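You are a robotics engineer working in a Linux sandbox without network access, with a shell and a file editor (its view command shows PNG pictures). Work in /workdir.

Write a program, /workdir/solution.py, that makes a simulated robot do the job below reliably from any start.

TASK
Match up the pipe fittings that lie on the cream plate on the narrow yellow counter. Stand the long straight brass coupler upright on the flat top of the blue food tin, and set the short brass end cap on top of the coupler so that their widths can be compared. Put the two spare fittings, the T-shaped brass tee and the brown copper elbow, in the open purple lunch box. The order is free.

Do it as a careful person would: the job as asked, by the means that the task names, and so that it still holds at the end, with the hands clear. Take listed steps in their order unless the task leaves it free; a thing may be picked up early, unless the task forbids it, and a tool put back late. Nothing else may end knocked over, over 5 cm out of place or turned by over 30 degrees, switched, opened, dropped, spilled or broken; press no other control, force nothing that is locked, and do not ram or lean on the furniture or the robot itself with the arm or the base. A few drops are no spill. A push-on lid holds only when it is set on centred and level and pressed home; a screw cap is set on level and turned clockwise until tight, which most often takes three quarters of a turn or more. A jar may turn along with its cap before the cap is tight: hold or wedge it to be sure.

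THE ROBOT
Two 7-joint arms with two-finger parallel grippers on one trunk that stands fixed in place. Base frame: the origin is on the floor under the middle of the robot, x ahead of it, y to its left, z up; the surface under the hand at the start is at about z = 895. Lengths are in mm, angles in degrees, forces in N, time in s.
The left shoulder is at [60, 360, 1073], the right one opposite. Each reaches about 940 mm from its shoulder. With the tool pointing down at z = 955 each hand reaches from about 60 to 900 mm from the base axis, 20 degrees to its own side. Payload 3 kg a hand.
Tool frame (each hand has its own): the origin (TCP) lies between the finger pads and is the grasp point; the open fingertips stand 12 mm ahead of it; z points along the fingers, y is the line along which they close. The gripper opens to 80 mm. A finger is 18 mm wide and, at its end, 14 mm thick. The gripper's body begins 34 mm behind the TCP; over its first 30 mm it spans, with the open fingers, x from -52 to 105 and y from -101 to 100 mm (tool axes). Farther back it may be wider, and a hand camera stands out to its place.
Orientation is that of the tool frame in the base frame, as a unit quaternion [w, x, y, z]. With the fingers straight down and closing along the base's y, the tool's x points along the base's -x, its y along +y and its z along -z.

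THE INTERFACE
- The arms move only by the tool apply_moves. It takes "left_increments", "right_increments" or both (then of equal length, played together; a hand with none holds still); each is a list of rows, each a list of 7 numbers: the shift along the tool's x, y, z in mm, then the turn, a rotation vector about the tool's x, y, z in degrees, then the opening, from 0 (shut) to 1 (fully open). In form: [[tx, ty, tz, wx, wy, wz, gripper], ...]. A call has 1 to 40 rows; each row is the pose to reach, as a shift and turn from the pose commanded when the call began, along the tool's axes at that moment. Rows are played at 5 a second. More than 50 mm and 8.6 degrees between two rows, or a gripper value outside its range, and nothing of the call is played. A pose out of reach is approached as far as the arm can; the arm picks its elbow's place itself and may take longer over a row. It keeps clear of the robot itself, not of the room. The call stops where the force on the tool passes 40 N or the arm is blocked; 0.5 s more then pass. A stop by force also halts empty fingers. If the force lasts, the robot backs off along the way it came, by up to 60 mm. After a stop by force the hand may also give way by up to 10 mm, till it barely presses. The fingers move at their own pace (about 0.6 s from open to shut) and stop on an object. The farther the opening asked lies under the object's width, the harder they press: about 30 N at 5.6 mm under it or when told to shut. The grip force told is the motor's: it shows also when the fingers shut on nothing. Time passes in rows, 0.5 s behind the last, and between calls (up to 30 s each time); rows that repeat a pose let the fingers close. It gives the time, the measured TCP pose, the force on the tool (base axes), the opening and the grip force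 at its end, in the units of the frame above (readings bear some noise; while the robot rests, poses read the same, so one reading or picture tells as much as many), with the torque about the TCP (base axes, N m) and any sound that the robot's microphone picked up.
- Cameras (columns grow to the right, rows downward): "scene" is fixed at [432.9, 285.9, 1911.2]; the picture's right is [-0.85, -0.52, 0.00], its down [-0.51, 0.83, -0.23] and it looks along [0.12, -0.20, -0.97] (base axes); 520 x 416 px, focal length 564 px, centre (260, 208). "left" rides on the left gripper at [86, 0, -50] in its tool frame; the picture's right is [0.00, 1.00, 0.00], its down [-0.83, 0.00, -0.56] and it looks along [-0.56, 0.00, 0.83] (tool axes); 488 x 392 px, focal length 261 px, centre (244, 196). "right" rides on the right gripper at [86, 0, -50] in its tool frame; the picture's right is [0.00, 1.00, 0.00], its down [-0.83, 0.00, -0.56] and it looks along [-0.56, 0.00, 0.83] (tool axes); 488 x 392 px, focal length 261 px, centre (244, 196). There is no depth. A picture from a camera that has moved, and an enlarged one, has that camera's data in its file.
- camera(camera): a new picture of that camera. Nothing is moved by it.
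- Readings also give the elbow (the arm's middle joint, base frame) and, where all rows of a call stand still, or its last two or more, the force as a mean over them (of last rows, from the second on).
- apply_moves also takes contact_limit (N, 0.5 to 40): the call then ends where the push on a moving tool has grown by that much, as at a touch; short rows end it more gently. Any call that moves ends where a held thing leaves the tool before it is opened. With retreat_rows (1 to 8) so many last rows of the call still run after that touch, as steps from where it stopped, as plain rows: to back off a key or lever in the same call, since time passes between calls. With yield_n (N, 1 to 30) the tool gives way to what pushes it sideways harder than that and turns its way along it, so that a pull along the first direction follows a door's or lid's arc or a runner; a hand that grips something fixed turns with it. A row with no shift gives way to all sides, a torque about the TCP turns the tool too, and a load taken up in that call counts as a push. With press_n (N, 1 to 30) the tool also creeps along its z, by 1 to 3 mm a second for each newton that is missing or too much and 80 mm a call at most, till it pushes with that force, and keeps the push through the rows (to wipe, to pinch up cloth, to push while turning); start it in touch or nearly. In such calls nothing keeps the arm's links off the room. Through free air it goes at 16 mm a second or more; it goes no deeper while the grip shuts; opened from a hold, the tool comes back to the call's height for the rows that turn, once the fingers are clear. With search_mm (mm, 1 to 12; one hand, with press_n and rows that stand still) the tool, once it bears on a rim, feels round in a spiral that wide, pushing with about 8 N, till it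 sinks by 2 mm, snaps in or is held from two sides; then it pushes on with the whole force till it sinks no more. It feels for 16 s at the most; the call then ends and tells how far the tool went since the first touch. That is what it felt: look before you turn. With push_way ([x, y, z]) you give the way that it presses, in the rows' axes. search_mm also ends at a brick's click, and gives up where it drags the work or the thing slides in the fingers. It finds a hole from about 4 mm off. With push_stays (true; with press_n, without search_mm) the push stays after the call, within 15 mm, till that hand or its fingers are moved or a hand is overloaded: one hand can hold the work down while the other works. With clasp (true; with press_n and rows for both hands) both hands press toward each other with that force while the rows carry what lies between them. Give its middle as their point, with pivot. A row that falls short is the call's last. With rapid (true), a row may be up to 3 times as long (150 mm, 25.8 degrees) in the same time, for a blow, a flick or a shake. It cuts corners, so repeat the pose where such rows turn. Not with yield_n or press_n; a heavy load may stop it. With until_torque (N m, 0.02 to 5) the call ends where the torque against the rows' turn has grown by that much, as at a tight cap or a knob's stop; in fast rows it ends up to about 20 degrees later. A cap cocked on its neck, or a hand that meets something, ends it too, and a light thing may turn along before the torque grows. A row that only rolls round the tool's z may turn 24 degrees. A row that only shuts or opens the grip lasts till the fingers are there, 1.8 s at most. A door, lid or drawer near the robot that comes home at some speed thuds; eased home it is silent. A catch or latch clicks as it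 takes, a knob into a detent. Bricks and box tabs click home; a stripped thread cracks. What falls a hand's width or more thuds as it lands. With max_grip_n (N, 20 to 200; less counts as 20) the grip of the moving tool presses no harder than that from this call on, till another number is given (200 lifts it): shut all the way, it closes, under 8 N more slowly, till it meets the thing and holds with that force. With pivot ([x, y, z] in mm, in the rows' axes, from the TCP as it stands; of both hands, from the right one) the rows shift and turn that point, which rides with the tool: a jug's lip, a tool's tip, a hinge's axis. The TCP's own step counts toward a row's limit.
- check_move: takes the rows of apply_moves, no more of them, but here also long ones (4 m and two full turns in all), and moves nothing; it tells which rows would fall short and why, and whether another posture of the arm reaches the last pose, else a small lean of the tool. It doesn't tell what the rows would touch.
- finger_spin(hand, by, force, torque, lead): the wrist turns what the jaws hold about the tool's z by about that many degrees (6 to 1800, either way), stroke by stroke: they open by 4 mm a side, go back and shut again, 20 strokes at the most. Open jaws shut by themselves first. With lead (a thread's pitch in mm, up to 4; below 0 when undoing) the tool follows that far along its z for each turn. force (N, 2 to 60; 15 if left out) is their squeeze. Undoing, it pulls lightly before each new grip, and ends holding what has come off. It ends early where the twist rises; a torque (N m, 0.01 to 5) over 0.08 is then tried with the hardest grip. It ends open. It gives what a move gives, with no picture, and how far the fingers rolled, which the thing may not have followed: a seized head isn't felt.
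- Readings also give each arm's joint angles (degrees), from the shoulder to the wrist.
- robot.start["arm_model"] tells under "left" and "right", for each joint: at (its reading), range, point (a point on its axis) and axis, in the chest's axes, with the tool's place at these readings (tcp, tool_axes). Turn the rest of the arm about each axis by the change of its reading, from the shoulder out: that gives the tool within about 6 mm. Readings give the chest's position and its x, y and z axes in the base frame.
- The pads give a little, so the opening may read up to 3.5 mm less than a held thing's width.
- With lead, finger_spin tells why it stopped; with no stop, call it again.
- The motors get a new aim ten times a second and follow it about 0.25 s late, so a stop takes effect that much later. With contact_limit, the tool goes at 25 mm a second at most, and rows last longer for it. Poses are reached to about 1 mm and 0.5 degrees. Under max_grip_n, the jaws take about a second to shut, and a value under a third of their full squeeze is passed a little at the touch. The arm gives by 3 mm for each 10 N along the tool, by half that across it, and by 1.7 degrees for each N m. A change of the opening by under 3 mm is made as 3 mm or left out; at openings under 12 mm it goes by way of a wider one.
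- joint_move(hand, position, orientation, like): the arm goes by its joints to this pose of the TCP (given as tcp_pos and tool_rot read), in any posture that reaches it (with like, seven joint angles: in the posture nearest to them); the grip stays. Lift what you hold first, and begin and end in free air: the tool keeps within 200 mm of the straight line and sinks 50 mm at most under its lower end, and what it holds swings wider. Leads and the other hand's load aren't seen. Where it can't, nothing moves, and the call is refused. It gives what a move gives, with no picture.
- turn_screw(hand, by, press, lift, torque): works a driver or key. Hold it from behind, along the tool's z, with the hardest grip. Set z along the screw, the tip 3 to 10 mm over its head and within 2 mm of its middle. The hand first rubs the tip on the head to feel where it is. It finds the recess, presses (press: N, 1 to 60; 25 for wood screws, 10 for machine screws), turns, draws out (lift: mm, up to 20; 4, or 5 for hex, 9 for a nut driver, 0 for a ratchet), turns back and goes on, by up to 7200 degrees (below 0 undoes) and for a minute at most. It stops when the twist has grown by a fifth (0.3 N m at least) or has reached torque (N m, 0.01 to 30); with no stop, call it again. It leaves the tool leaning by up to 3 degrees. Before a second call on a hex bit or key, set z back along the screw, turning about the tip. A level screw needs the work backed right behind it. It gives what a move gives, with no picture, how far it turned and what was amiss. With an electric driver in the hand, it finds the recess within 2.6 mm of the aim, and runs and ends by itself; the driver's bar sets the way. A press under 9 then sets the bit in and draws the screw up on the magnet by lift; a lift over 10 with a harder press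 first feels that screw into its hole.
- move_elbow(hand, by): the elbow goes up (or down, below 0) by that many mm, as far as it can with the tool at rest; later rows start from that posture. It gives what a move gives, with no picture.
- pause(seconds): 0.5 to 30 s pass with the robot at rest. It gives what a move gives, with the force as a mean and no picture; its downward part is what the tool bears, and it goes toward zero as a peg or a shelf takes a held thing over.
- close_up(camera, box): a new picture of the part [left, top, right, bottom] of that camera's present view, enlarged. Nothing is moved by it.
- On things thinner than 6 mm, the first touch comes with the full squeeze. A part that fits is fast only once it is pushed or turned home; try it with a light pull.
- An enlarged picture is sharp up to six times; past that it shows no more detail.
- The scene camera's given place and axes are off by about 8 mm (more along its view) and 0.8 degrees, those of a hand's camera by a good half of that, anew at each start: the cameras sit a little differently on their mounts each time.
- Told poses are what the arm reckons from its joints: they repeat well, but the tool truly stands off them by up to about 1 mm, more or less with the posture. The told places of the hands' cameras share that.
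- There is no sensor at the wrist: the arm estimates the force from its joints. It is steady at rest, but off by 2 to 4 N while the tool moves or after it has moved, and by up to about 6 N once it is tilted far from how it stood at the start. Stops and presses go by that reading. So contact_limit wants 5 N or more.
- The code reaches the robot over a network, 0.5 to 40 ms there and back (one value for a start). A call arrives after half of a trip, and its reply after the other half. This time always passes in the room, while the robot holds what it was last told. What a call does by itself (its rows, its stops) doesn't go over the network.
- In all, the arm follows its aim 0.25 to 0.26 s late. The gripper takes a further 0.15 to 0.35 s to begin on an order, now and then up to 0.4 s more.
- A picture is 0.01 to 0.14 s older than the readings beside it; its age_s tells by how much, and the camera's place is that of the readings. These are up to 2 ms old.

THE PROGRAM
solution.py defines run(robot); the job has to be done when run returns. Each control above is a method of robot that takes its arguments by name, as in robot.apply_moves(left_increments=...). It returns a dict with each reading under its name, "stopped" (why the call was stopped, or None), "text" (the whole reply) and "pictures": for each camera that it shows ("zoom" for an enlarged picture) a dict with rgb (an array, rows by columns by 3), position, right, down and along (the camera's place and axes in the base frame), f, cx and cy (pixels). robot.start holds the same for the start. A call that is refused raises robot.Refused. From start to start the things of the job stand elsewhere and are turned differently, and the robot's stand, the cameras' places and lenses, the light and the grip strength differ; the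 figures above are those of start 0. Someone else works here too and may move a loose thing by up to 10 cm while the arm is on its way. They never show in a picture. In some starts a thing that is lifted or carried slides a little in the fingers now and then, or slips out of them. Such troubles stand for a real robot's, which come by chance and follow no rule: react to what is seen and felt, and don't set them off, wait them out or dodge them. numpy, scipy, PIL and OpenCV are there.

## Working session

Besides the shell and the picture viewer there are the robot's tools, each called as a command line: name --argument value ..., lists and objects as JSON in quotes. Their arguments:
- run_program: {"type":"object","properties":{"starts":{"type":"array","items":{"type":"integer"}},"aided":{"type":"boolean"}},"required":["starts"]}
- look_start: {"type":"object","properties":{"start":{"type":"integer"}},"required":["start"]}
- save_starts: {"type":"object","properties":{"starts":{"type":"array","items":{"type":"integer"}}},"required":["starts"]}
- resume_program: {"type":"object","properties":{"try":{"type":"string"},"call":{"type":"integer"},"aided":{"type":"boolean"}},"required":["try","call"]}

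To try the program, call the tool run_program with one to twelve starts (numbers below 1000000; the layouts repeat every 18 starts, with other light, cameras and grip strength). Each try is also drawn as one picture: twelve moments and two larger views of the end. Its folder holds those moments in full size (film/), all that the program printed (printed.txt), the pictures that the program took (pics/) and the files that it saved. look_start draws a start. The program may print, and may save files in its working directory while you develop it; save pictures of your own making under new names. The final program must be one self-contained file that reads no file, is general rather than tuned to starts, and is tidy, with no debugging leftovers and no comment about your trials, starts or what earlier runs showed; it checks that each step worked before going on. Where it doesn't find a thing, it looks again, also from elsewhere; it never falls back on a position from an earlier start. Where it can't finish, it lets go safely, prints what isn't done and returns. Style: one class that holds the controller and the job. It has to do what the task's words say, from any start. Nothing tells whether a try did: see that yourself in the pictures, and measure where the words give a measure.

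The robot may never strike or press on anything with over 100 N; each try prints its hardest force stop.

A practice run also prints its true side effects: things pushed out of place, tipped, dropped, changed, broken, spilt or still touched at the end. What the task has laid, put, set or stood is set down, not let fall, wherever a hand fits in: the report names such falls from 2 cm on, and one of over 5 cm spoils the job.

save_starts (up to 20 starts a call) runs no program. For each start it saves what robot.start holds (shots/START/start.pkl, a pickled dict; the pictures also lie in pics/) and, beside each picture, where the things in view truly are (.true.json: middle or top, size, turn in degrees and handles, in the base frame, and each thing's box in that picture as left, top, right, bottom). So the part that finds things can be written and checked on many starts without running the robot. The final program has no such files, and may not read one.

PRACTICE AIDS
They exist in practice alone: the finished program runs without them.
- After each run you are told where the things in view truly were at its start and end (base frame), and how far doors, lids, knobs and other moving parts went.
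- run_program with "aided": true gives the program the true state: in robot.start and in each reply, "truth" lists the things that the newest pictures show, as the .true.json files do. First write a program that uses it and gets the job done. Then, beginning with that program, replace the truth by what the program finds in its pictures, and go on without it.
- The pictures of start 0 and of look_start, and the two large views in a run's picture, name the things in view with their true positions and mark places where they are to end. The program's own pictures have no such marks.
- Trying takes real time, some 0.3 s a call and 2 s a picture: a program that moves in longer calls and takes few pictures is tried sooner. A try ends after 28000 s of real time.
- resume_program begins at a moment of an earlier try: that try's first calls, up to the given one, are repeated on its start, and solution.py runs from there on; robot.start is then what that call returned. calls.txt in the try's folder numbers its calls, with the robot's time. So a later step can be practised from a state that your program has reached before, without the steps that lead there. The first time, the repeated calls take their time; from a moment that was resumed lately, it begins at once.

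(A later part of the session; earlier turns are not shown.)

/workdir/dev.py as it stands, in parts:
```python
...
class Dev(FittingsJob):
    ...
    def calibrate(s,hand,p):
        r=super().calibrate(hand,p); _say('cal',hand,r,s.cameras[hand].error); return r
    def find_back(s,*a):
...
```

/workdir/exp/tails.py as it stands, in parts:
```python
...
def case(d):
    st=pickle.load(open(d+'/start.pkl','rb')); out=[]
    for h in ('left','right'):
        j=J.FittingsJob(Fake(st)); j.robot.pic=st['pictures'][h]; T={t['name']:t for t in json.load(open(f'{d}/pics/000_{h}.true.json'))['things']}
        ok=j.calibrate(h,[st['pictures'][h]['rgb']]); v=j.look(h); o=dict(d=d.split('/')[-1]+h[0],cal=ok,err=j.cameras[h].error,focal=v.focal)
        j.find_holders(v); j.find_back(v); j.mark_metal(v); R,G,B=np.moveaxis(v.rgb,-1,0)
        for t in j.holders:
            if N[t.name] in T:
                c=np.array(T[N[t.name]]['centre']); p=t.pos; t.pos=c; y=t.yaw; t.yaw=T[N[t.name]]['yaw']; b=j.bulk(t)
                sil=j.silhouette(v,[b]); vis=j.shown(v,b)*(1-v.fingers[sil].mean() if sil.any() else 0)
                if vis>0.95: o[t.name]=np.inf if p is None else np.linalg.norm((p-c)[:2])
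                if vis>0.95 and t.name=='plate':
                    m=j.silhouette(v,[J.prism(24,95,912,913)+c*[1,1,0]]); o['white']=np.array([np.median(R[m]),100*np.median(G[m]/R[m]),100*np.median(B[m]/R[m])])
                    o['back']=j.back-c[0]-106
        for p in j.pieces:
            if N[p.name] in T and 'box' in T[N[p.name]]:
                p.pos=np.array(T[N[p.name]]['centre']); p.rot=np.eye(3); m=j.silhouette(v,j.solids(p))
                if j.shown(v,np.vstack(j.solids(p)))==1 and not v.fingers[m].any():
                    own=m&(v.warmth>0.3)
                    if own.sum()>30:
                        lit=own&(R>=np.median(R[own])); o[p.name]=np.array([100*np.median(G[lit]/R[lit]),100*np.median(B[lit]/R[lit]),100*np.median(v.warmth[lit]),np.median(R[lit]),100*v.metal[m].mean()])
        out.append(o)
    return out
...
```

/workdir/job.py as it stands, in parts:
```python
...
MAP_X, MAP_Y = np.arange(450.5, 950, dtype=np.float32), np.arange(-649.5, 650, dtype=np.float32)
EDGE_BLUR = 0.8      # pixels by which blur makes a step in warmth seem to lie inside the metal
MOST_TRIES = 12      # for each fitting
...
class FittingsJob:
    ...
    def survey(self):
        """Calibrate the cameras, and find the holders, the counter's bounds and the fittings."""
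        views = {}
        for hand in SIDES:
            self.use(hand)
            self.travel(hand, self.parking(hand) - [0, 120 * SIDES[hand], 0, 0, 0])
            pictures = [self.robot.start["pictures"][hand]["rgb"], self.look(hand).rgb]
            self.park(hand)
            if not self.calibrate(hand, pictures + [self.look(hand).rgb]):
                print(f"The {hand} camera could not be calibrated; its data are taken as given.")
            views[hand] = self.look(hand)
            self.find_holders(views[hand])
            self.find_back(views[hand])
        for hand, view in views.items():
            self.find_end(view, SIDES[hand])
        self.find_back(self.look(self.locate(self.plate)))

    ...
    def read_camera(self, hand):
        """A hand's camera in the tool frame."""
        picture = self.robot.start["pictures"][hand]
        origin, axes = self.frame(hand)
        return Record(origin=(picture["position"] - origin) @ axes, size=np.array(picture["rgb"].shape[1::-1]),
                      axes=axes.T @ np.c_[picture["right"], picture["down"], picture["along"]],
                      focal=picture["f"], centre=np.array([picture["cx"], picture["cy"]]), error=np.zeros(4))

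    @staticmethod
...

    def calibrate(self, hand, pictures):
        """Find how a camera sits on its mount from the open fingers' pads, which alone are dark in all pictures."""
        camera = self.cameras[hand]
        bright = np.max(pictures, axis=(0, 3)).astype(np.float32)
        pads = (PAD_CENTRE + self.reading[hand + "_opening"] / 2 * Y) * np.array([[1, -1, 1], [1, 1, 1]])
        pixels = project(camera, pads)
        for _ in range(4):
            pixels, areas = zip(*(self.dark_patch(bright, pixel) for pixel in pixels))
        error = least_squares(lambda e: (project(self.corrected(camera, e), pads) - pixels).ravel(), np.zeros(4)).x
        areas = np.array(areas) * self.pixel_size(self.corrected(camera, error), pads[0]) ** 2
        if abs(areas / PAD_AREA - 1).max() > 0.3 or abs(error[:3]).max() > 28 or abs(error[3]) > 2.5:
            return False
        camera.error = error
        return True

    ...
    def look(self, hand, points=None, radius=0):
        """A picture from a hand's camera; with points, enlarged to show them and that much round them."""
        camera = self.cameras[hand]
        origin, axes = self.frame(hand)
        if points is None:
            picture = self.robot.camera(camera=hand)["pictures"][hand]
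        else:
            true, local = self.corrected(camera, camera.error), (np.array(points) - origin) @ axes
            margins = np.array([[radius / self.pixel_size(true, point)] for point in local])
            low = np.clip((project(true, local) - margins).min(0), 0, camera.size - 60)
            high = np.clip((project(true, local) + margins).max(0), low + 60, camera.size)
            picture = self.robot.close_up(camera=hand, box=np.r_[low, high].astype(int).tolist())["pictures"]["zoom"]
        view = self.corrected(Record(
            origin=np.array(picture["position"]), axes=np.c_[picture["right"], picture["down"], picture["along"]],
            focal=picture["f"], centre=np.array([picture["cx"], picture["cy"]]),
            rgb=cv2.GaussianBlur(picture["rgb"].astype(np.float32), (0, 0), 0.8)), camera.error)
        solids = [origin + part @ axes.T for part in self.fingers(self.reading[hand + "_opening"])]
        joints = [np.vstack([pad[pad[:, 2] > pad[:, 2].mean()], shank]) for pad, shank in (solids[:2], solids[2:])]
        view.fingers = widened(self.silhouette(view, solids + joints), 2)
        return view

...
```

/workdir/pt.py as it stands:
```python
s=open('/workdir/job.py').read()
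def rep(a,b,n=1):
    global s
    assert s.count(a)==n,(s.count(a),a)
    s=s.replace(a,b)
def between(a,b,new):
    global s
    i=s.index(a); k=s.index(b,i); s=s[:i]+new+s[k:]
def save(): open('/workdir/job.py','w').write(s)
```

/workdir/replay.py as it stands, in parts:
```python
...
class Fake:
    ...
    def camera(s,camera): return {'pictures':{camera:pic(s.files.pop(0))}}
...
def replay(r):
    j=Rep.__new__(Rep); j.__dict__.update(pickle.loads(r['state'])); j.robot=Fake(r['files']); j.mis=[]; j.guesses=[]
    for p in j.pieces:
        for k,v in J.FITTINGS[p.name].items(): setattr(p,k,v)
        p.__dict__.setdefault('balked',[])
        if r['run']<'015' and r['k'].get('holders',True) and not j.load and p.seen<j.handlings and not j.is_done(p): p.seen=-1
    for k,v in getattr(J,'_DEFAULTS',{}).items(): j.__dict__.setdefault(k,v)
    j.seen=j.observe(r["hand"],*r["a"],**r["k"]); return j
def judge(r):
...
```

```bash
cd /workdir && cat > p.py <<'EOF'
from pt import *
rep('''            if not self.calibrate(hand, pictures + [self.look(hand).rgb]):
''','''            pictures.append(self.look(hand).rgb)
            self.balance(hand, pictures)
            if not self.calibrate(hand, pictures):
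''')
rep('''centre=np.array([picture["cx"], picture["cy"]]), error=np.zeros(4))''','''centre=np.array([picture["cx"], picture["cy"]]),
                      error=np.zeros(4), gains=np.ones(3, np.float32))''')
rep('''    def calibrate(self''','''    def balance(self, hand, pictures):
        """Find the gains that take the colour cast out of a camera's pictures."""
        colours = np.reshape(pictures, (-1, 3))
        colours = colours[colours.min(1) >= np.percentile(colours.min(1), 20)] + 1
        gains = ROOM_COLOUR / np.median(colours / colours[:, :1], axis=0)
        self.cameras[hand].gains[:] = gains / gains.mean()

    def calibrate(self''')
rep('''cv2.GaussianBlur(picture["rgb"].astype(np.float32), (0, 0), 0.8)''','''cv2.GaussianBlur(picture["rgb"] * camera.gains, (0, 0), 0.8)''')
rep('''EDGE_BLUR =''','''ROOM_COLOUR = np.array([1.0, 0.94, 0.755])    # the middling hue of the counter and the doors in a picture without cast
EDGE_BLUR =''')
save()
EOF
python3 p.py; python3 - <<'EOF'
s=open('/workdir/replay.py').read()
s=s.replace("    j.seen=j.observe","    for c in j.cameras.values(): c.__dict__.setdefault('gains',np.ones(3,np.float32))\n    j.seen=j.observe")
open('/workdir/replay.py','w').write(s)
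s=open('/workdir/exp/tails.py').read()
s=s.replace("        ok=j.calibrate","        j.balance(h,[st['pictures'][h]['rgb'].astype(np.float32)]); ok=j.calibrate")
open('/workdir/exp/tails.py','w').write(s)
s=open('/workdir/dev.py').read()
s=s.replace("s.cameras[hand].error)","s.cameras[hand].error,100*s.cameras[hand].gains)")
open('/workdir/dev.py','w').write(s)
EOF
python3 exp/tails.py | tail -36; cat job.py dev.py > solution.py
```

```text
white 178 fail []
     [103.6 108.5 138.1 192.5 213.8] 6l 5081r
     [91.7 91.8 93.9 95.3 96.1] 16l 5080r
     [64.5 66.5 72.6 77.  79.4] 5074l 5012r
back 178 fail []
     [-10.   -7.5  -1.    6.9  16. ] 5076l 5114l
plate 178 fail ['5015l', '5043r', '5044r', '5052l', '5055l', '5093l', '5114l']
     [ 0.6  0.7  3.7 10.9 13.1] 5065r 5076l
tin 158 fail ['13r', '17r', '5000r', '5012r', '5017r', '5099r', '5120r']
     [ 0.1  0.2  1.9  6.2 10.8] 5080r 5r
box 157 fail []
     [ 0.3  0.4  2.7  9.7 18.6] 5003l 5114l
coupler 296 fail []
     [70.2 70.8 72.  74.1 74.7] 5026l 5120r
     [ 2.1  2.4  4.2  7.9 12.2] 5072l 5125l
     [58.4 59.7 63.  66.8 67.3] 5007r 5068r
     [ 77.8  84.6 105.5 140.  145. ] 5007r 5064l
     [36.5 46.  68.9 79.8 82.8] 5128r 5007r
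cap 296 fail []
     [70.7 71.8 74.  76.9 78.5] 5114l 5120r
     [ 3.3  5.8 10.9 18.1 22.4] 5044r 5064l
     [46.6 48.7 54.1 60.2 64.7] 6l 5031r
     [ 69.8  77.4  94.7 126.4 139.6] 5007r 5034r
     [ 0.   0.  44.7 59.  61.7] 15l 5096r
tee 283 fail []
     [70.6 71.4 73.6 76.8 77.6] 16l 5082r
     [ 2.8  3.7  7.2 20.3 24.9] 5007r 5078r
     [47.6 50.8 60.5 64.3 66.6] 5078r 5101r
     [ 79.8  88.2 110.4 150.4 164.2] 5007r 5043r
     [ 0.  33.7 66.6 84.  88.7] 5043r 5074l
elbow 304 fail []
     [48.3 49.9 53.2 60.2 65.8] 5129l 5079r
     [ 2.9  4.  15.  30.6 36.1] 5100r 5128r
     [38.2 41.9 55.  63.4 66.8] 5128r 14r
     [ 84.4  95.7 118.6 159.7 182.7] 6r 5043r
     [ 0.   0.   0.  75.  86.9] 0r 5072r
```

run_program --starts '[56,5089,5083,5015,5044,5114,5021,5137,5007,5093]' --aided true

```text
start 56: the program ran to its end; ended at 181 s after 229 calls; force stops 0; side effects: none; picture: runs/024_start56/film.png
truly, at the start (base frame, mm): pipe coupler middle [715.0, -10.0, 921.0], turned 0.0 degrees; food tin middle [635.0, -362.0, 945.0], turned -2.0 degrees; pipe cap middle [635.0, -10.0, 909.0], turned 2.0 degrees; pipe tee middle [648.0, -78.0, 911.0], turned 0.0 degrees; lunch box middle [689.0, 287.0, 919.0], turned -85.0 degrees; pipe elbow middle [711.0, -80.0, 909.0], turned 0.0 degrees; left hutch door middle [826.0, 97.0, 1199.0], slid to 0.0 (shut 0.0, open 500.0); right hutch door middle [815.0, -468.0, 1199.0], slid to 0.0 (shut 0.0, open 500.0); enamel plate middle [674.0, -50.0, 907.0], turned 0.0 degrees; water carboy middle [674.0, -665.0, 1110.0], turned -75.0 degrees; shelf cloth middle [851.0, -174.0, 1506.0], its own corners [[786.0, -235.0, 1438.0], [957.0, -241.0, 1521.0], [964.0, -120.0, 1521.0], [790.0, -116.0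, 1443.0]], 80% lying open; dish paste tub middle [755.0, 462.0, 968.0], turned -70.0 degrees
truly, at the end (base frame, mm): pipe coupler middle [636.0, -362.0, 1016.0], turned 30.0 degrees; food tin middle [635.0, -362.0, 945.0], turned -2.0 degrees; pipe cap middle [635.0, -361.0, 1046.0], turned 30.0 degrees; pipe tee middle [653.0, 285.0, 910.0], turned -30.0 degrees; lunch box middle [689.0, 287.0, 919.0], turned -85.0 degrees; pipe elbow middle [726.0, 290.0, 908.0], turned 0.0 degrees; right hutch door middle [815.0, -468.0, 1199.0], slid to 0.0 (shut 0.0, open 500.0); dish paste tub middle [755.0, 462.0, 968.0], turned -70.0 degrees; left hutch door middle [826.0, 97.0, 1199.0], slid to 0.0 (shut 0.0, open 500.0); water carboy middle [674.0, -665.0, 1110.0], turned -75.0 degrees; enamel plate middle [675.0, -50.0, 907.0], turned 0.0 degrees; dish soap bottle middle [835.0, 488.0, 1026.0], turned 0.0 degrees
truly, parts that move: left hutch door slides from 0 (shut) to 500 (open) mm: 0 at the start, 0 to 0 on the way, 0 at the end; right hutch door slides from 0 (shut) to 500 (open) mm: 0 at the start, 0 to 0 on the way, 0 at the end; counter drawer slides from 0 (shut) to 312 (open) mm: 45 at the start, 45 to 45 on the way, 45 at the end
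Done: the coupler stands on the tin with the cap on it; the tee and the elbow are in the box.
calls 229 time 181.2

start 5089: the program ran to its end; ended at 176 s after 236 calls; force stops 0; side effects: none; picture: runs/024_start5089/film.png
truly, at the start (base frame, mm): pipe coupler middle [765.0, 40.0, 921.0], turned 0.0 degrees; food tin middle [704.0, -223.0, 945.0], turned -109.0 degrees; pipe cap middle [685.0, 40.0, 909.0], turned 2.0 degrees; pipe tee middle [698.0, -28.0, 911.0], turned 0.0 degrees; lunch box middle [685.0, 261.0, 920.0], turned -31.0 degrees; pipe elbow middle [761.0, -30.0, 909.0], turned 0.0 degrees; right hutch door middle [865.0, -418.0, 1199.0], slid to 0.0 (shut 0.0, open 500.0); left hutch door middle [876.0, 147.0, 1199.0], slid to 0.0 (shut 0.0, open 500.0); water carboy middle [724.0, -615.0, 1110.0], turned -75.0 degrees; enamel plate middle [724.0, 0.0, 907.0], turned 0.0 degrees; shelf cloth middle [901.0, -124.0, 1506.0], its own corners [[836.0, -185.0, 1438.0], [1007.0, -191.0, 1521.0], [1014.0, -70.0, 1521.0], [840.0, -66.0, 1443.0]], 80% lying open
truly, at the end (base frame, mm): pipe coupler middle [704.0, -223.0, 1016.0], turned -30.0 degrees; food tin middle [704.0, -223.0, 945.0], turned -109.0 degrees; pipe cap middle [702.0, -223.0, 1046.0], turned -30.0 degrees; pipe tee middle [703.0, 290.0, 910.0], turned 15.0 degrees; lunch box middle [685.0, 261.0, 920.0], turned -31.0 degrees; pipe elbow middle [666.0, 230.0, 909.0], turned 15.0 degrees; right hutch door middle [865.0, -418.0, 1199.0], slid to 0.0 (shut 0.0, open 500.0); water carboy middle [724.0, -615.0, 1110.0], turned -75.0 degrees; left hutch door middle [876.0, 147.0, 1199.0], slid to 0.0 (shut 0.0, open 500.0); dish paste tub middle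 [805.0, 512.0, 968.0], turned -70.0 degrees
truly, parts that move: right hutch door slides from 0 (shut) to 500 (open) mm: 0 at the start, 0 to 0 on the way, 0 at the end; left hutch door slides from 0 (shut) to 500 (open) mm: 0 at the start, 0 to 0 on the way, 0 at the end; counter drawer slides from 0 (shut) to 312 (open) mm: 45 at the start, 45 to 45 on the way, 45 at the end
Done: the coupler stands on the tin with the cap on it; the tee and the elbow are in the box.
calls 236 time 175.6

start 5083: the program ran to its end; ended at 179 s after 225 calls; force stops 0; side effects: none; picture: runs/024_start5083/film.png
truly, at the start (base frame, mm): pipe coupler middle [715.0, 40.0, 921.0], turned 0.0 degrees; food tin middle [590.0, -171.0, 946.0], turned 89.0 degrees; pipe cap middle [635.0, 40.0, 909.0], turned 2.0 degrees; pipe tee middle [648.0, -28.0, 911.0], turned 0.0 degrees; lunch box middle [698.0, 281.0, 919.0], turned 173.0 degrees; pipe elbow middle [711.0, -30.0, 909.0], turned 0.0 degrees; left hutch door middle [826.0, 147.0, 1199.0], slid to 0.0 (shut 0.0, open 500.0); dish paste tub middle [755.0, 512.0, 968.0], turned -70.0 degrees; enamel plate middle [674.0, 0.0, 907.0], turned 0.0 degrees; dish soap bottle middle [835.0, 538.0, 1026.0], turned 0.0 degrees; right hutch door middle [815.0, -418.0, 1199.0], slid to 0.0 (shut 0.0, open 500.0)
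truly, at the end (base frame, mm): pipe coupler middle [591.0, -170.0, 1017.0], turned 30.0 degrees; food tin middle [590.0, -171.0, 946.0], turned 89.0 degrees; pipe cap middle [590.0, -170.0, 1047.0], turned 30.0 degrees; pipe tee middle [693.0, 247.0, 910.0], turned 45.0 degrees; lunch box middle [698.0, 281.0, 919.0], turned 173.0 degrees; pipe elbow middle [702.0, 310.0, 908.0], turned -15.0 degrees; right hutch door middle [815.0, -418.0, 1199.0], slid to 0.0 (shut 0.0, open 500.0); left hutch door middle [826.0, 147.0, 1199.0], slid to 0.0 (shut 0.0, open 500.0); water carboy middle [674.0, -615.0, 1110.0], turned -75.0 degrees; dish paste tub middle [755.0, 512.0, 968.0], turned -70.0 degrees
truly, parts that move: left hutch door slides from 0 (shut) to 500 (open) mm: 0 at the start, 0 to 0 on the way, 0 at the end; right hutch door slides from 0 (shut) to 500 (open) mm: 0 at the start, 0 to 0 on the way, 0 at the end; counter drawer slides from 0 (shut) to 312 (open) mm: 45 at the start, 45 to 45 on the way, 45 at the end
Done: the coupler stands on the tin with the cap on it; the tee and the elbow are in the box.
calls 225 time 179.3

start 5015: the program ran to its end; ended at 173 s after 219 calls; force stops 0; side effects: none; picture: runs/024_start5015/film.png
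truly, at the start (base frame, mm): pipe coupler middle [715.0, 40.0, 921.0], turned 0.0 degrees; food tin middle [690.0, -324.0, 945.0], turned 145.0 degrees; pipe cap middle [635.0, 40.0, 909.0], turned 2.0 degrees; pipe tee middle [648.0, -28.0, 911.0], turned 0.0 degrees; lunch box middle [649.0, 218.0, 920.0], turned -77.0 degrees; pipe elbow middle [711.0, -30.0, 909.0], turned 0.0 degrees; right hutch door middle [815.0, -418.0, 1199.0], slid to 0.0 (shut 0.0, open 500.0); left hutch door middle [826.0, 147.0, 1199.0], slid to 0.0 (shut 0.0, open 500.0); water carboy middle [674.0, -615.0, 1110.0], turned -75.0 degrees; enamel plate middle [674.0, 0.0, 907.0], turned 0.0 degrees
truly, at the end (base frame, mm): pipe coupler middle [691.0, -324.0, 1016.0], turned 30.0 degrees; food tin middle [690.0, -324.0, 945.0], turned 145.0 degrees; pipe cap middle [691.0, -324.0, 1046.0], turned 30.0 degrees; pipe tee middle [683.0, 226.0, 910.0], turned -30.0 degrees; lunch box middle [649.0, 218.0, 920.0], turned -76.0 degrees; pipe elbow middle [615.0, 210.0, 909.0], turned -29.0 degrees; right hutch door middle [815.0, -418.0, 1199.0], slid to 0.0 (shut 0.0, open 500.0); left hutch door middle [826.0, 147.0, 1199.0], slid to 0.0 (shut 0.0, open 500.0); water carboy middle [674.0, -615.0, 1110.0], turned -75.0 degrees
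truly, parts that move: right hutch door slides from 0 (shut) to 500 (open) mm: 0 at the start, 0 to 0 on the way, 0 at the end; left hutch door slides from 0 (shut) to 500 (open) mm: 0 at the start, 0 to 0 on the way, 0 at the end; counter drawer slides from 0 (shut) to 312 (open) mm: 45 at the start, 45 to 45 on the way, 45 at the end
Done: the coupler stands on the tin with the cap on it; the tee and the elbow are in the box.
calls 219 time 172.6

start 5044: the program ran to its end; ended at 179 s after 232 calls; force stops 0; side effects: none; picture: runs/024_start5044/film.png
truly, at the start (base frame, mm): pipe coupler middle [715.0, -10.0, 921.0], turned 0.0 degrees; food tin middle [663.0, -381.0, 945.0], turned 123.0 degrees; pipe cap middle [635.0, -10.0, 909.0], turned 2.0 degrees; pipe tee middle [648.0, -78.0, 911.0], turned 0.0 degrees; lunch box middle [658.0, 279.0, 919.0], turned -37.0 degrees; pipe elbow middle [711.0, -80.0, 909.0], turned 0.0 degrees; left hutch door middle [826.0, 97.0, 1199.0], slid to 0.0 (shut 0.0, open 500.0); right hutch door middle [815.0, -468.0, 1199.0], slid to 0.0 (shut 0.0, open 500.0); dish paste tub middle [755.0, 462.0, 968.0], turned -70.0 degrees; enamel plate middle [674.0, -50.0, 907.0], turned 0.0 degrees; dish soap bottle middle [835.0, 488.0, 1026.0], turned 0.0 degrees; water carboy middle [674.0, -665.0, 1110.0], turned -75.0 degrees
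truly, at the end (base frame, mm): pipe coupler middle [664.0, -381.0, 1016.0], turned 30.0 degrees; food tin middle [663.0, -381.0, 945.0], turned 124.0 degrees; pipe cap middle [664.0, -380.0, 1046.0], turned 30.0 degrees; pipe tee middle [636.0, 250.0, 910.0], turned 15.0 degrees; lunch box middle [658.0, 279.0, 919.0], turned -37.0 degrees; pipe elbow middle [679.0, 306.0, 908.0], turned 15.0 degrees; right hutch door middle [815.0, -468.0, 1199.0], slid to 0.0 (shut 0.0, open 500.0); dish paste tub middle [755.0, 462.0, 968.0], turned -70.0 degrees; left hutch door middle [826.0, 97.0, 1199.0], slid to 0.0 (shut 0.0, open 500.0); water carboy middle [674.0, -665.0, 1110.0], turned -75.0 degrees; enamel plate middle [675.0, -51.0, 907.0], turned 0.0 degrees; dish soap bottle middle [835.0, 488.0, 1026.0], turned 0.0 degrees
truly, parts that move: left hutch door slides from 0 (shut) to 500 (open) mm: 0 at the start, 0 to 0 on the way, 0 at the end; right hutch door slides from 0 (shut) to 500 (open) mm: 0 at the start, 0 to 0 on the way, 0 at the end; counter drawer slides from 0 (shut) to 312 (open) mm: 45 at the start, 45 to 45 on the way, 45 at the end
Done: the coupler stands on the tin with the cap on it; the tee and the elbow are in the box.
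calls 232 time 179.1

start 5114: the program ran to its end; ended at 241 s after 338 calls; force stops 0; side effects: none; picture: runs/024_start5114/film.png
truly, at the start (base frame, mm): pipe coupler middle [715.0, -10.0, 921.0], turned 0.0 degrees; food tin middle [635.0, -362.0, 945.0], turned -2.0 degrees; pipe cap middle [635.0, -10.0, 909.0], turned 2.0 degrees; pipe tee middle [648.0, -78.0, 911.0], turned 0.0 degrees; lunch box middle [689.0, 287.0, 919.0], turned -85.0 degrees; pipe elbow middle [711.0, -80.0, 909.0], turned 0.0 degrees; left hutch door middle [826.0, 97.0, 1199.0], slid to 0.0 (shut 0.0, open 500.0); enamel plate middle [674.0, -50.0, 907.0], turned 0.0 degrees; dish paste tub middle [755.0, 462.0, 968.0], turned -70.0 degrees; right hutch door middle [815.0, -468.0, 1199.0], slid to 0.0 (shut 0.0, open 500.0)
truly, at the end (base frame, mm): pipe coupler middle [634.0, -361.0, 1016.0], turned -30.0 degrees; food tin middle [635.0, -362.0, 945.0], turned -2.0 degrees; pipe cap middle [633.0, -361.0, 1046.0], turned -31.0 degrees; pipe tee middle [656.0, 284.0, 910.0], turned -15.0 degrees; lunch box middle [689.0, 287.0, 919.0], turned -85.0 degrees; pipe elbow middle [722.0, 290.0, 908.0], turned 1.0 degrees; right hutch door middle [815.0, -468.0, 1199.0], slid to 0.0 (shut 0.0, open 500.0); dish paste tub middle [755.0, 462.0, 968.0], turned -70.0 degrees; left hutch door middle [826.0, 97.0, 1199.0], slid to 0.0 (shut 0.0, open 500.0); water carboy middle [674.0, -665.0, 1110.0], turned -75.0 degrees; enamel plate middle [674.0, -50.0, 907.0], turned 0.0 degrees; dish soap bottle middle [835.0, 488.0, 1026.0], turned 0.0 degrees
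truly, parts that move: left hutch door slides from 0 (shut) to 500 (open) mm: 0 at the start, 0 to 0 on the way, 0 at the end; right hutch door slides from 0 (shut) to 500 (open) mm: 0 at the start, 0 to 0 on the way, 0 at the end; counter drawer slides from 0 (shut) to 312 (open) mm: 45 at the start, 45 to 45 on the way, 45 at the end
Done: the coupler stands on the tin with the cap on it; the tee and the elbow are in the box.
calls 338 time 241.3

start 5021: the program ran to its end; ended at 174 s after 225 calls; force stops 0; side effects: none; picture: runs/024_start5021/film.png
truly, at the start (base frame, mm): pipe coupler middle [715.0, 90.0, 921.0], turned 0.0 degrees; food tin middle [608.0, -214.0, 945.0], turned 20.0 degrees; pipe cap middle [635.0, 90.0, 909.0], turned 2.0 degrees; pipe tee middle [648.0, 22.0, 911.0], turned 0.0 degrees; lunch box middle [670.0, 281.0, 919.0], turned 168.0 degrees; pipe elbow middle [711.0, 20.0, 909.0], turned 0.0 degrees; left hutch door middle [826.0, 197.0, 1199.0], slid to 0.0 (shut 0.0, open 500.0); right hutch door middle [815.0, -368.0, 1199.0], slid to 0.0 (shut 0.0, open 500.0); water carboy middle [674.0, -565.0, 1110.0], turned -75.0 degrees; dish paste tub middle [755.0, 562.0, 968.0], turned -70.0 degrees; dish soap bottle middle [835.0, 588.0, 1026.0], turned 0.0 degrees
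truly, at the end (base frame, mm): pipe coupler middle [609.0, -214.0, 1016.0], turned -30.0 degrees; food tin middle [608.0, -214.0, 945.0], turned 20.0 degrees; pipe cap middle [608.0, -214.0, 1046.0], turned 30.0 degrees; pipe tee middle [674.0, 304.0, 910.0], turned 0.0 degrees; lunch box middle [670.0, 281.0, 919.0], turned 168.0 degrees; pipe elbow middle [663.0, 254.0, 908.0], turned -60.0 degrees; right hutch door middle [815.0, -368.0, 1199.0], slid to 0.0 (shut 0.0, open 500.0); water carboy middle [674.0, -565.0, 1110.0], turned -75.0 degrees; left hutch door middle [826.0, 197.0, 1199.0], slid to 0.0 (shut 0.0, open 500.0); enamel plate middle [674.0, 50.0, 907.0], turned 0.0 degrees
truly, parts that move: left hutch door slides from 0 (shut) to 500 (open) mm: 0 at the start, 0 to 0 on the way, 0 at the end; right hutch door slides from 0 (shut) to 500 (open) mm: 0 at the start, 0 to 0 on the way, 0 at the end; counter drawer slides from 0 (shut) to 312 (open) mm: 45 at the start, 45 to 45 on the way, 45 at the end
Done: the coupler stands on the tin with the cap on it; the tee and the elbow are in the box.
calls 225 time 174.3

start 5137: the program ran to its end; ended at 179 s after 229 calls; force stops 0; side effects: none; picture: runs/024_start5137/film.png
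truly, at the start (base frame, mm): pipe coupler middle [715.0, 40.0, 921.0], turned 0.0 degrees; food tin middle [590.0, -171.0, 946.0], turned 89.0 degrees; pipe cap middle [635.0, 40.0, 909.0], turned 2.0 degrees; pipe tee middle [648.0, -28.0, 911.0], turned 0.0 degrees; lunch box middle [698.0, 281.0, 919.0], turned 173.0 degrees; pipe elbow middle [711.0, -30.0, 909.0], turned 0.0 degrees; right hutch door middle [815.0, -418.0, 1199.0], slid to 0.0 (shut 0.0, open 500.0); left hutch door middle [826.0, 147.0, 1199.0], slid to 0.0 (shut 0.0, open 500.0); water carboy middle [674.0, -615.0, 1110.0], turned -75.0 degrees; dish paste tub middle [755.0, 512.0, 968.0], turned -70.0 degrees; dish soap bottle middle [835.0, 538.0, 1026.0], turned 0.0 degrees; enamel plate middle [674.0, 0.0, 907.0], turned 0.0 degrees
truly, at the end (base frame, mm): pipe coupler middle [593.0, -171.0, 1017.0], turned 30.0 degrees; food tin middle [590.0, -171.0, 946.0], turned 89.0 degrees; pipe cap middle [592.0, -171.0, 1047.0], turned 31.0 degrees; pipe tee middle [702.0, 310.0, 910.0], turned -1.0 degrees; lunch box middle [698.0, 281.0, 919.0], turned 173.0 degrees; pipe elbow middle [702.0, 251.0, 908.0], turned 89.0 degrees; right hutch door middle [815.0, -418.0, 1199.0], slid to 0.0 (shut 0.0, open 500.0); left hutch door middle [826.0, 147.0, 1199.0], slid to 0.0 (shut 0.0, open 500.0); water carboy middle [674.0, -615.0, 1110.0], turned -75.0 degrees; dish paste tub middle [755.0, 512.0, 968.0], turned -70.0 degrees
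truly, parts that move: right hutch door slides from 0 (shut) to 500 (open) mm: 0 at the start, 0 to 0 on the way, 0 at the end; left hutch door slides from 0 (shut) to 500 (open) mm: 0 at the start, 0 to 0 on the way, 0 at the end; counter drawer slides from 0 (shut) to 312 (open) mm: 45 at the start, 45 to 45 on the way, 45 at the end
Done: the coupler stands on the tin with the cap on it; the tee and the elbow are in the box.
calls 229 time 179.4

start 5007: the program ran to its end; ended at 183 s after 235 calls; force stops 0; side effects: none; picture: runs/024_start5007/film.png
truly, at the start (base frame, mm): pipe coupler middle [765.0, -10.0, 921.0], turned 0.0 degrees; food tin middle [739.0, -266.0, 945.0], turned 13.0 degrees; pipe cap middle [685.0, -10.0, 909.0], turned 2.0 degrees; pipe tee middle [698.0, -78.0, 911.0], turned 0.0 degrees; lunch box middle [690.0, 222.0, 919.0], turned -17.0 degrees; pipe elbow middle [761.0, -80.0, 909.0], turned 0.0 degrees; left hutch door middle [876.0, 97.0, 1199.0], slid to 0.0 (shut 0.0, open 500.0); right hutch door middle [865.0, -468.0, 1199.0], slid to 0.0 (shut 0.0, open 500.0); water carboy middle [724.0, -665.0, 1110.0], turned -75.0 degrees; enamel plate middle [724.0, -50.0, 907.0], turned 0.0 degrees
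truly, at the end (base frame, mm): pipe coupler middle [740.0, -266.0, 1016.0], turned 30.0 degrees; food tin middle [739.0, -266.0, 945.0], turned 13.0 degrees; pipe cap middle [738.0, -266.0, 1046.0], turned -30.0 degrees; pipe tee middle [696.0, 244.0, 910.0], turned -2.0 degrees; lunch box middle [690.0, 222.0, 919.0], turned -17.0 degrees; pipe elbow middle [677.0, 181.0, 908.0], turned 30.0 degrees; right hutch door middle [865.0, -468.0, 1199.0], slid to 0.0 (shut 0.0, open 500.0); dish paste tub middle [805.0, 462.0, 968.0], turned -70.0 degrees; left hutch door middle [876.0, 97.0, 1199.0], slid to 0.0 (shut 0.0, open 500.0); water carboy middle [724.0, -665.0, 1110.0], turned -75.0 degrees
truly, parts that move: left hutch door slides from 0 (shut) to 500 (open) mm: 0 at the start, 0 to 0 on the way, 0 at the end; right hutch door slides from 0 (shut) to 500 (open) mm: 0 at the start, 0 to 0 on the way, 0 at the end; counter drawer slides from 0 (shut) to 312 (open) mm: 45 at the start, 45 to 45 on the way, 45 at the end
Done: the coupler stands on the tin with the cap on it; the tee and the elbow are in the box.
calls 235 time 183.0

start 5093: the program ran to its end; ended at 175 s after 230 calls; force stops 0; side effects: none; picture: runs/024_start5093/film.png
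truly, at the start (base frame, mm): pipe coupler middle [715.0, 90.0, 921.0], turned 0.0 degrees; food tin middle [608.0, -214.0, 945.0], turned 20.0 degrees; pipe cap middle [635.0, 90.0, 909.0], turned 2.0 degrees; pipe tee middle [648.0, 22.0, 911.0], turned 0.0 degrees; lunch box middle [670.0, 281.0, 919.0], turned 168.0 degrees; pipe elbow middle [711.0, 20.0, 909.0], turned 0.0 degrees; left hutch door middle [826.0, 197.0, 1199.0], slid to 0.0 (shut 0.0, open 500.0); right hutch door middle [815.0, -368.0, 1199.0], slid to 0.0 (shut 0.0, open 500.0); enamel plate middle [674.0, 50.0, 907.0], turned 0.0 degrees; water carboy middle [674.0, -565.0, 1110.0], turned -75.0 degrees; shelf cloth middle [851.0, -74.0, 1506.0], its own corners [[786.0, -135.0, 1438.0], [957.0, -141.0, 1521.0], [964.0, -20.0, 1521.0], [790.0, -16.0, 1443.0]], 80% lying open
truly, at the end (base frame, mm): pipe coupler middle [609.0, -213.0, 1016.0], turned -30.0 degrees; food tin middle [608.0, -214.0, 945.0], turned 20.0 degrees; pipe cap middle [607.0, -213.0, 1046.0], turned 30.0 degrees; pipe tee middle [677.0, 309.0, 910.0], turned 0.0 degrees; lunch box middle [670.0, 281.0, 919.0], turned 168.0 degrees; pipe elbow middle [662.0, 245.0, 908.0], turned 30.0 degrees; right hutch door middle [815.0, -368.0, 1199.0], slid to 0.0 (shut 0.0, open 500.0); water carboy middle [674.0, -565.0, 1110.0], turned -75.0 degrees; left hutch door middle [826.0, 197.0, 1199.0], slid to 0.0 (shut 0.0, open 500.0); enamel plate middle [674.0, 50.0, 907.0], turned 0.0 degrees; dish paste tub middle [755.0, 562.0, 968.0], turned -70.0 degrees
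truly, parts that move: left hutch door slides from 0 (shut) to 500 (open) mm: 0 at the start, 0 to 0 on the way, 0 at the end; right hutch door slides from 0 (shut) to 500 (open) mm: 0 at the start, 0 to 0 on the way, 0 at the end; counter drawer slides from 0 (shut) to 312 (open) mm: 45 at the start, 45 to 45 on the way, 45 at the end
Done: the coupler stands on the tin with the cap on it; the tee and the elbow are in the box.
calls 230 time 175.2
```

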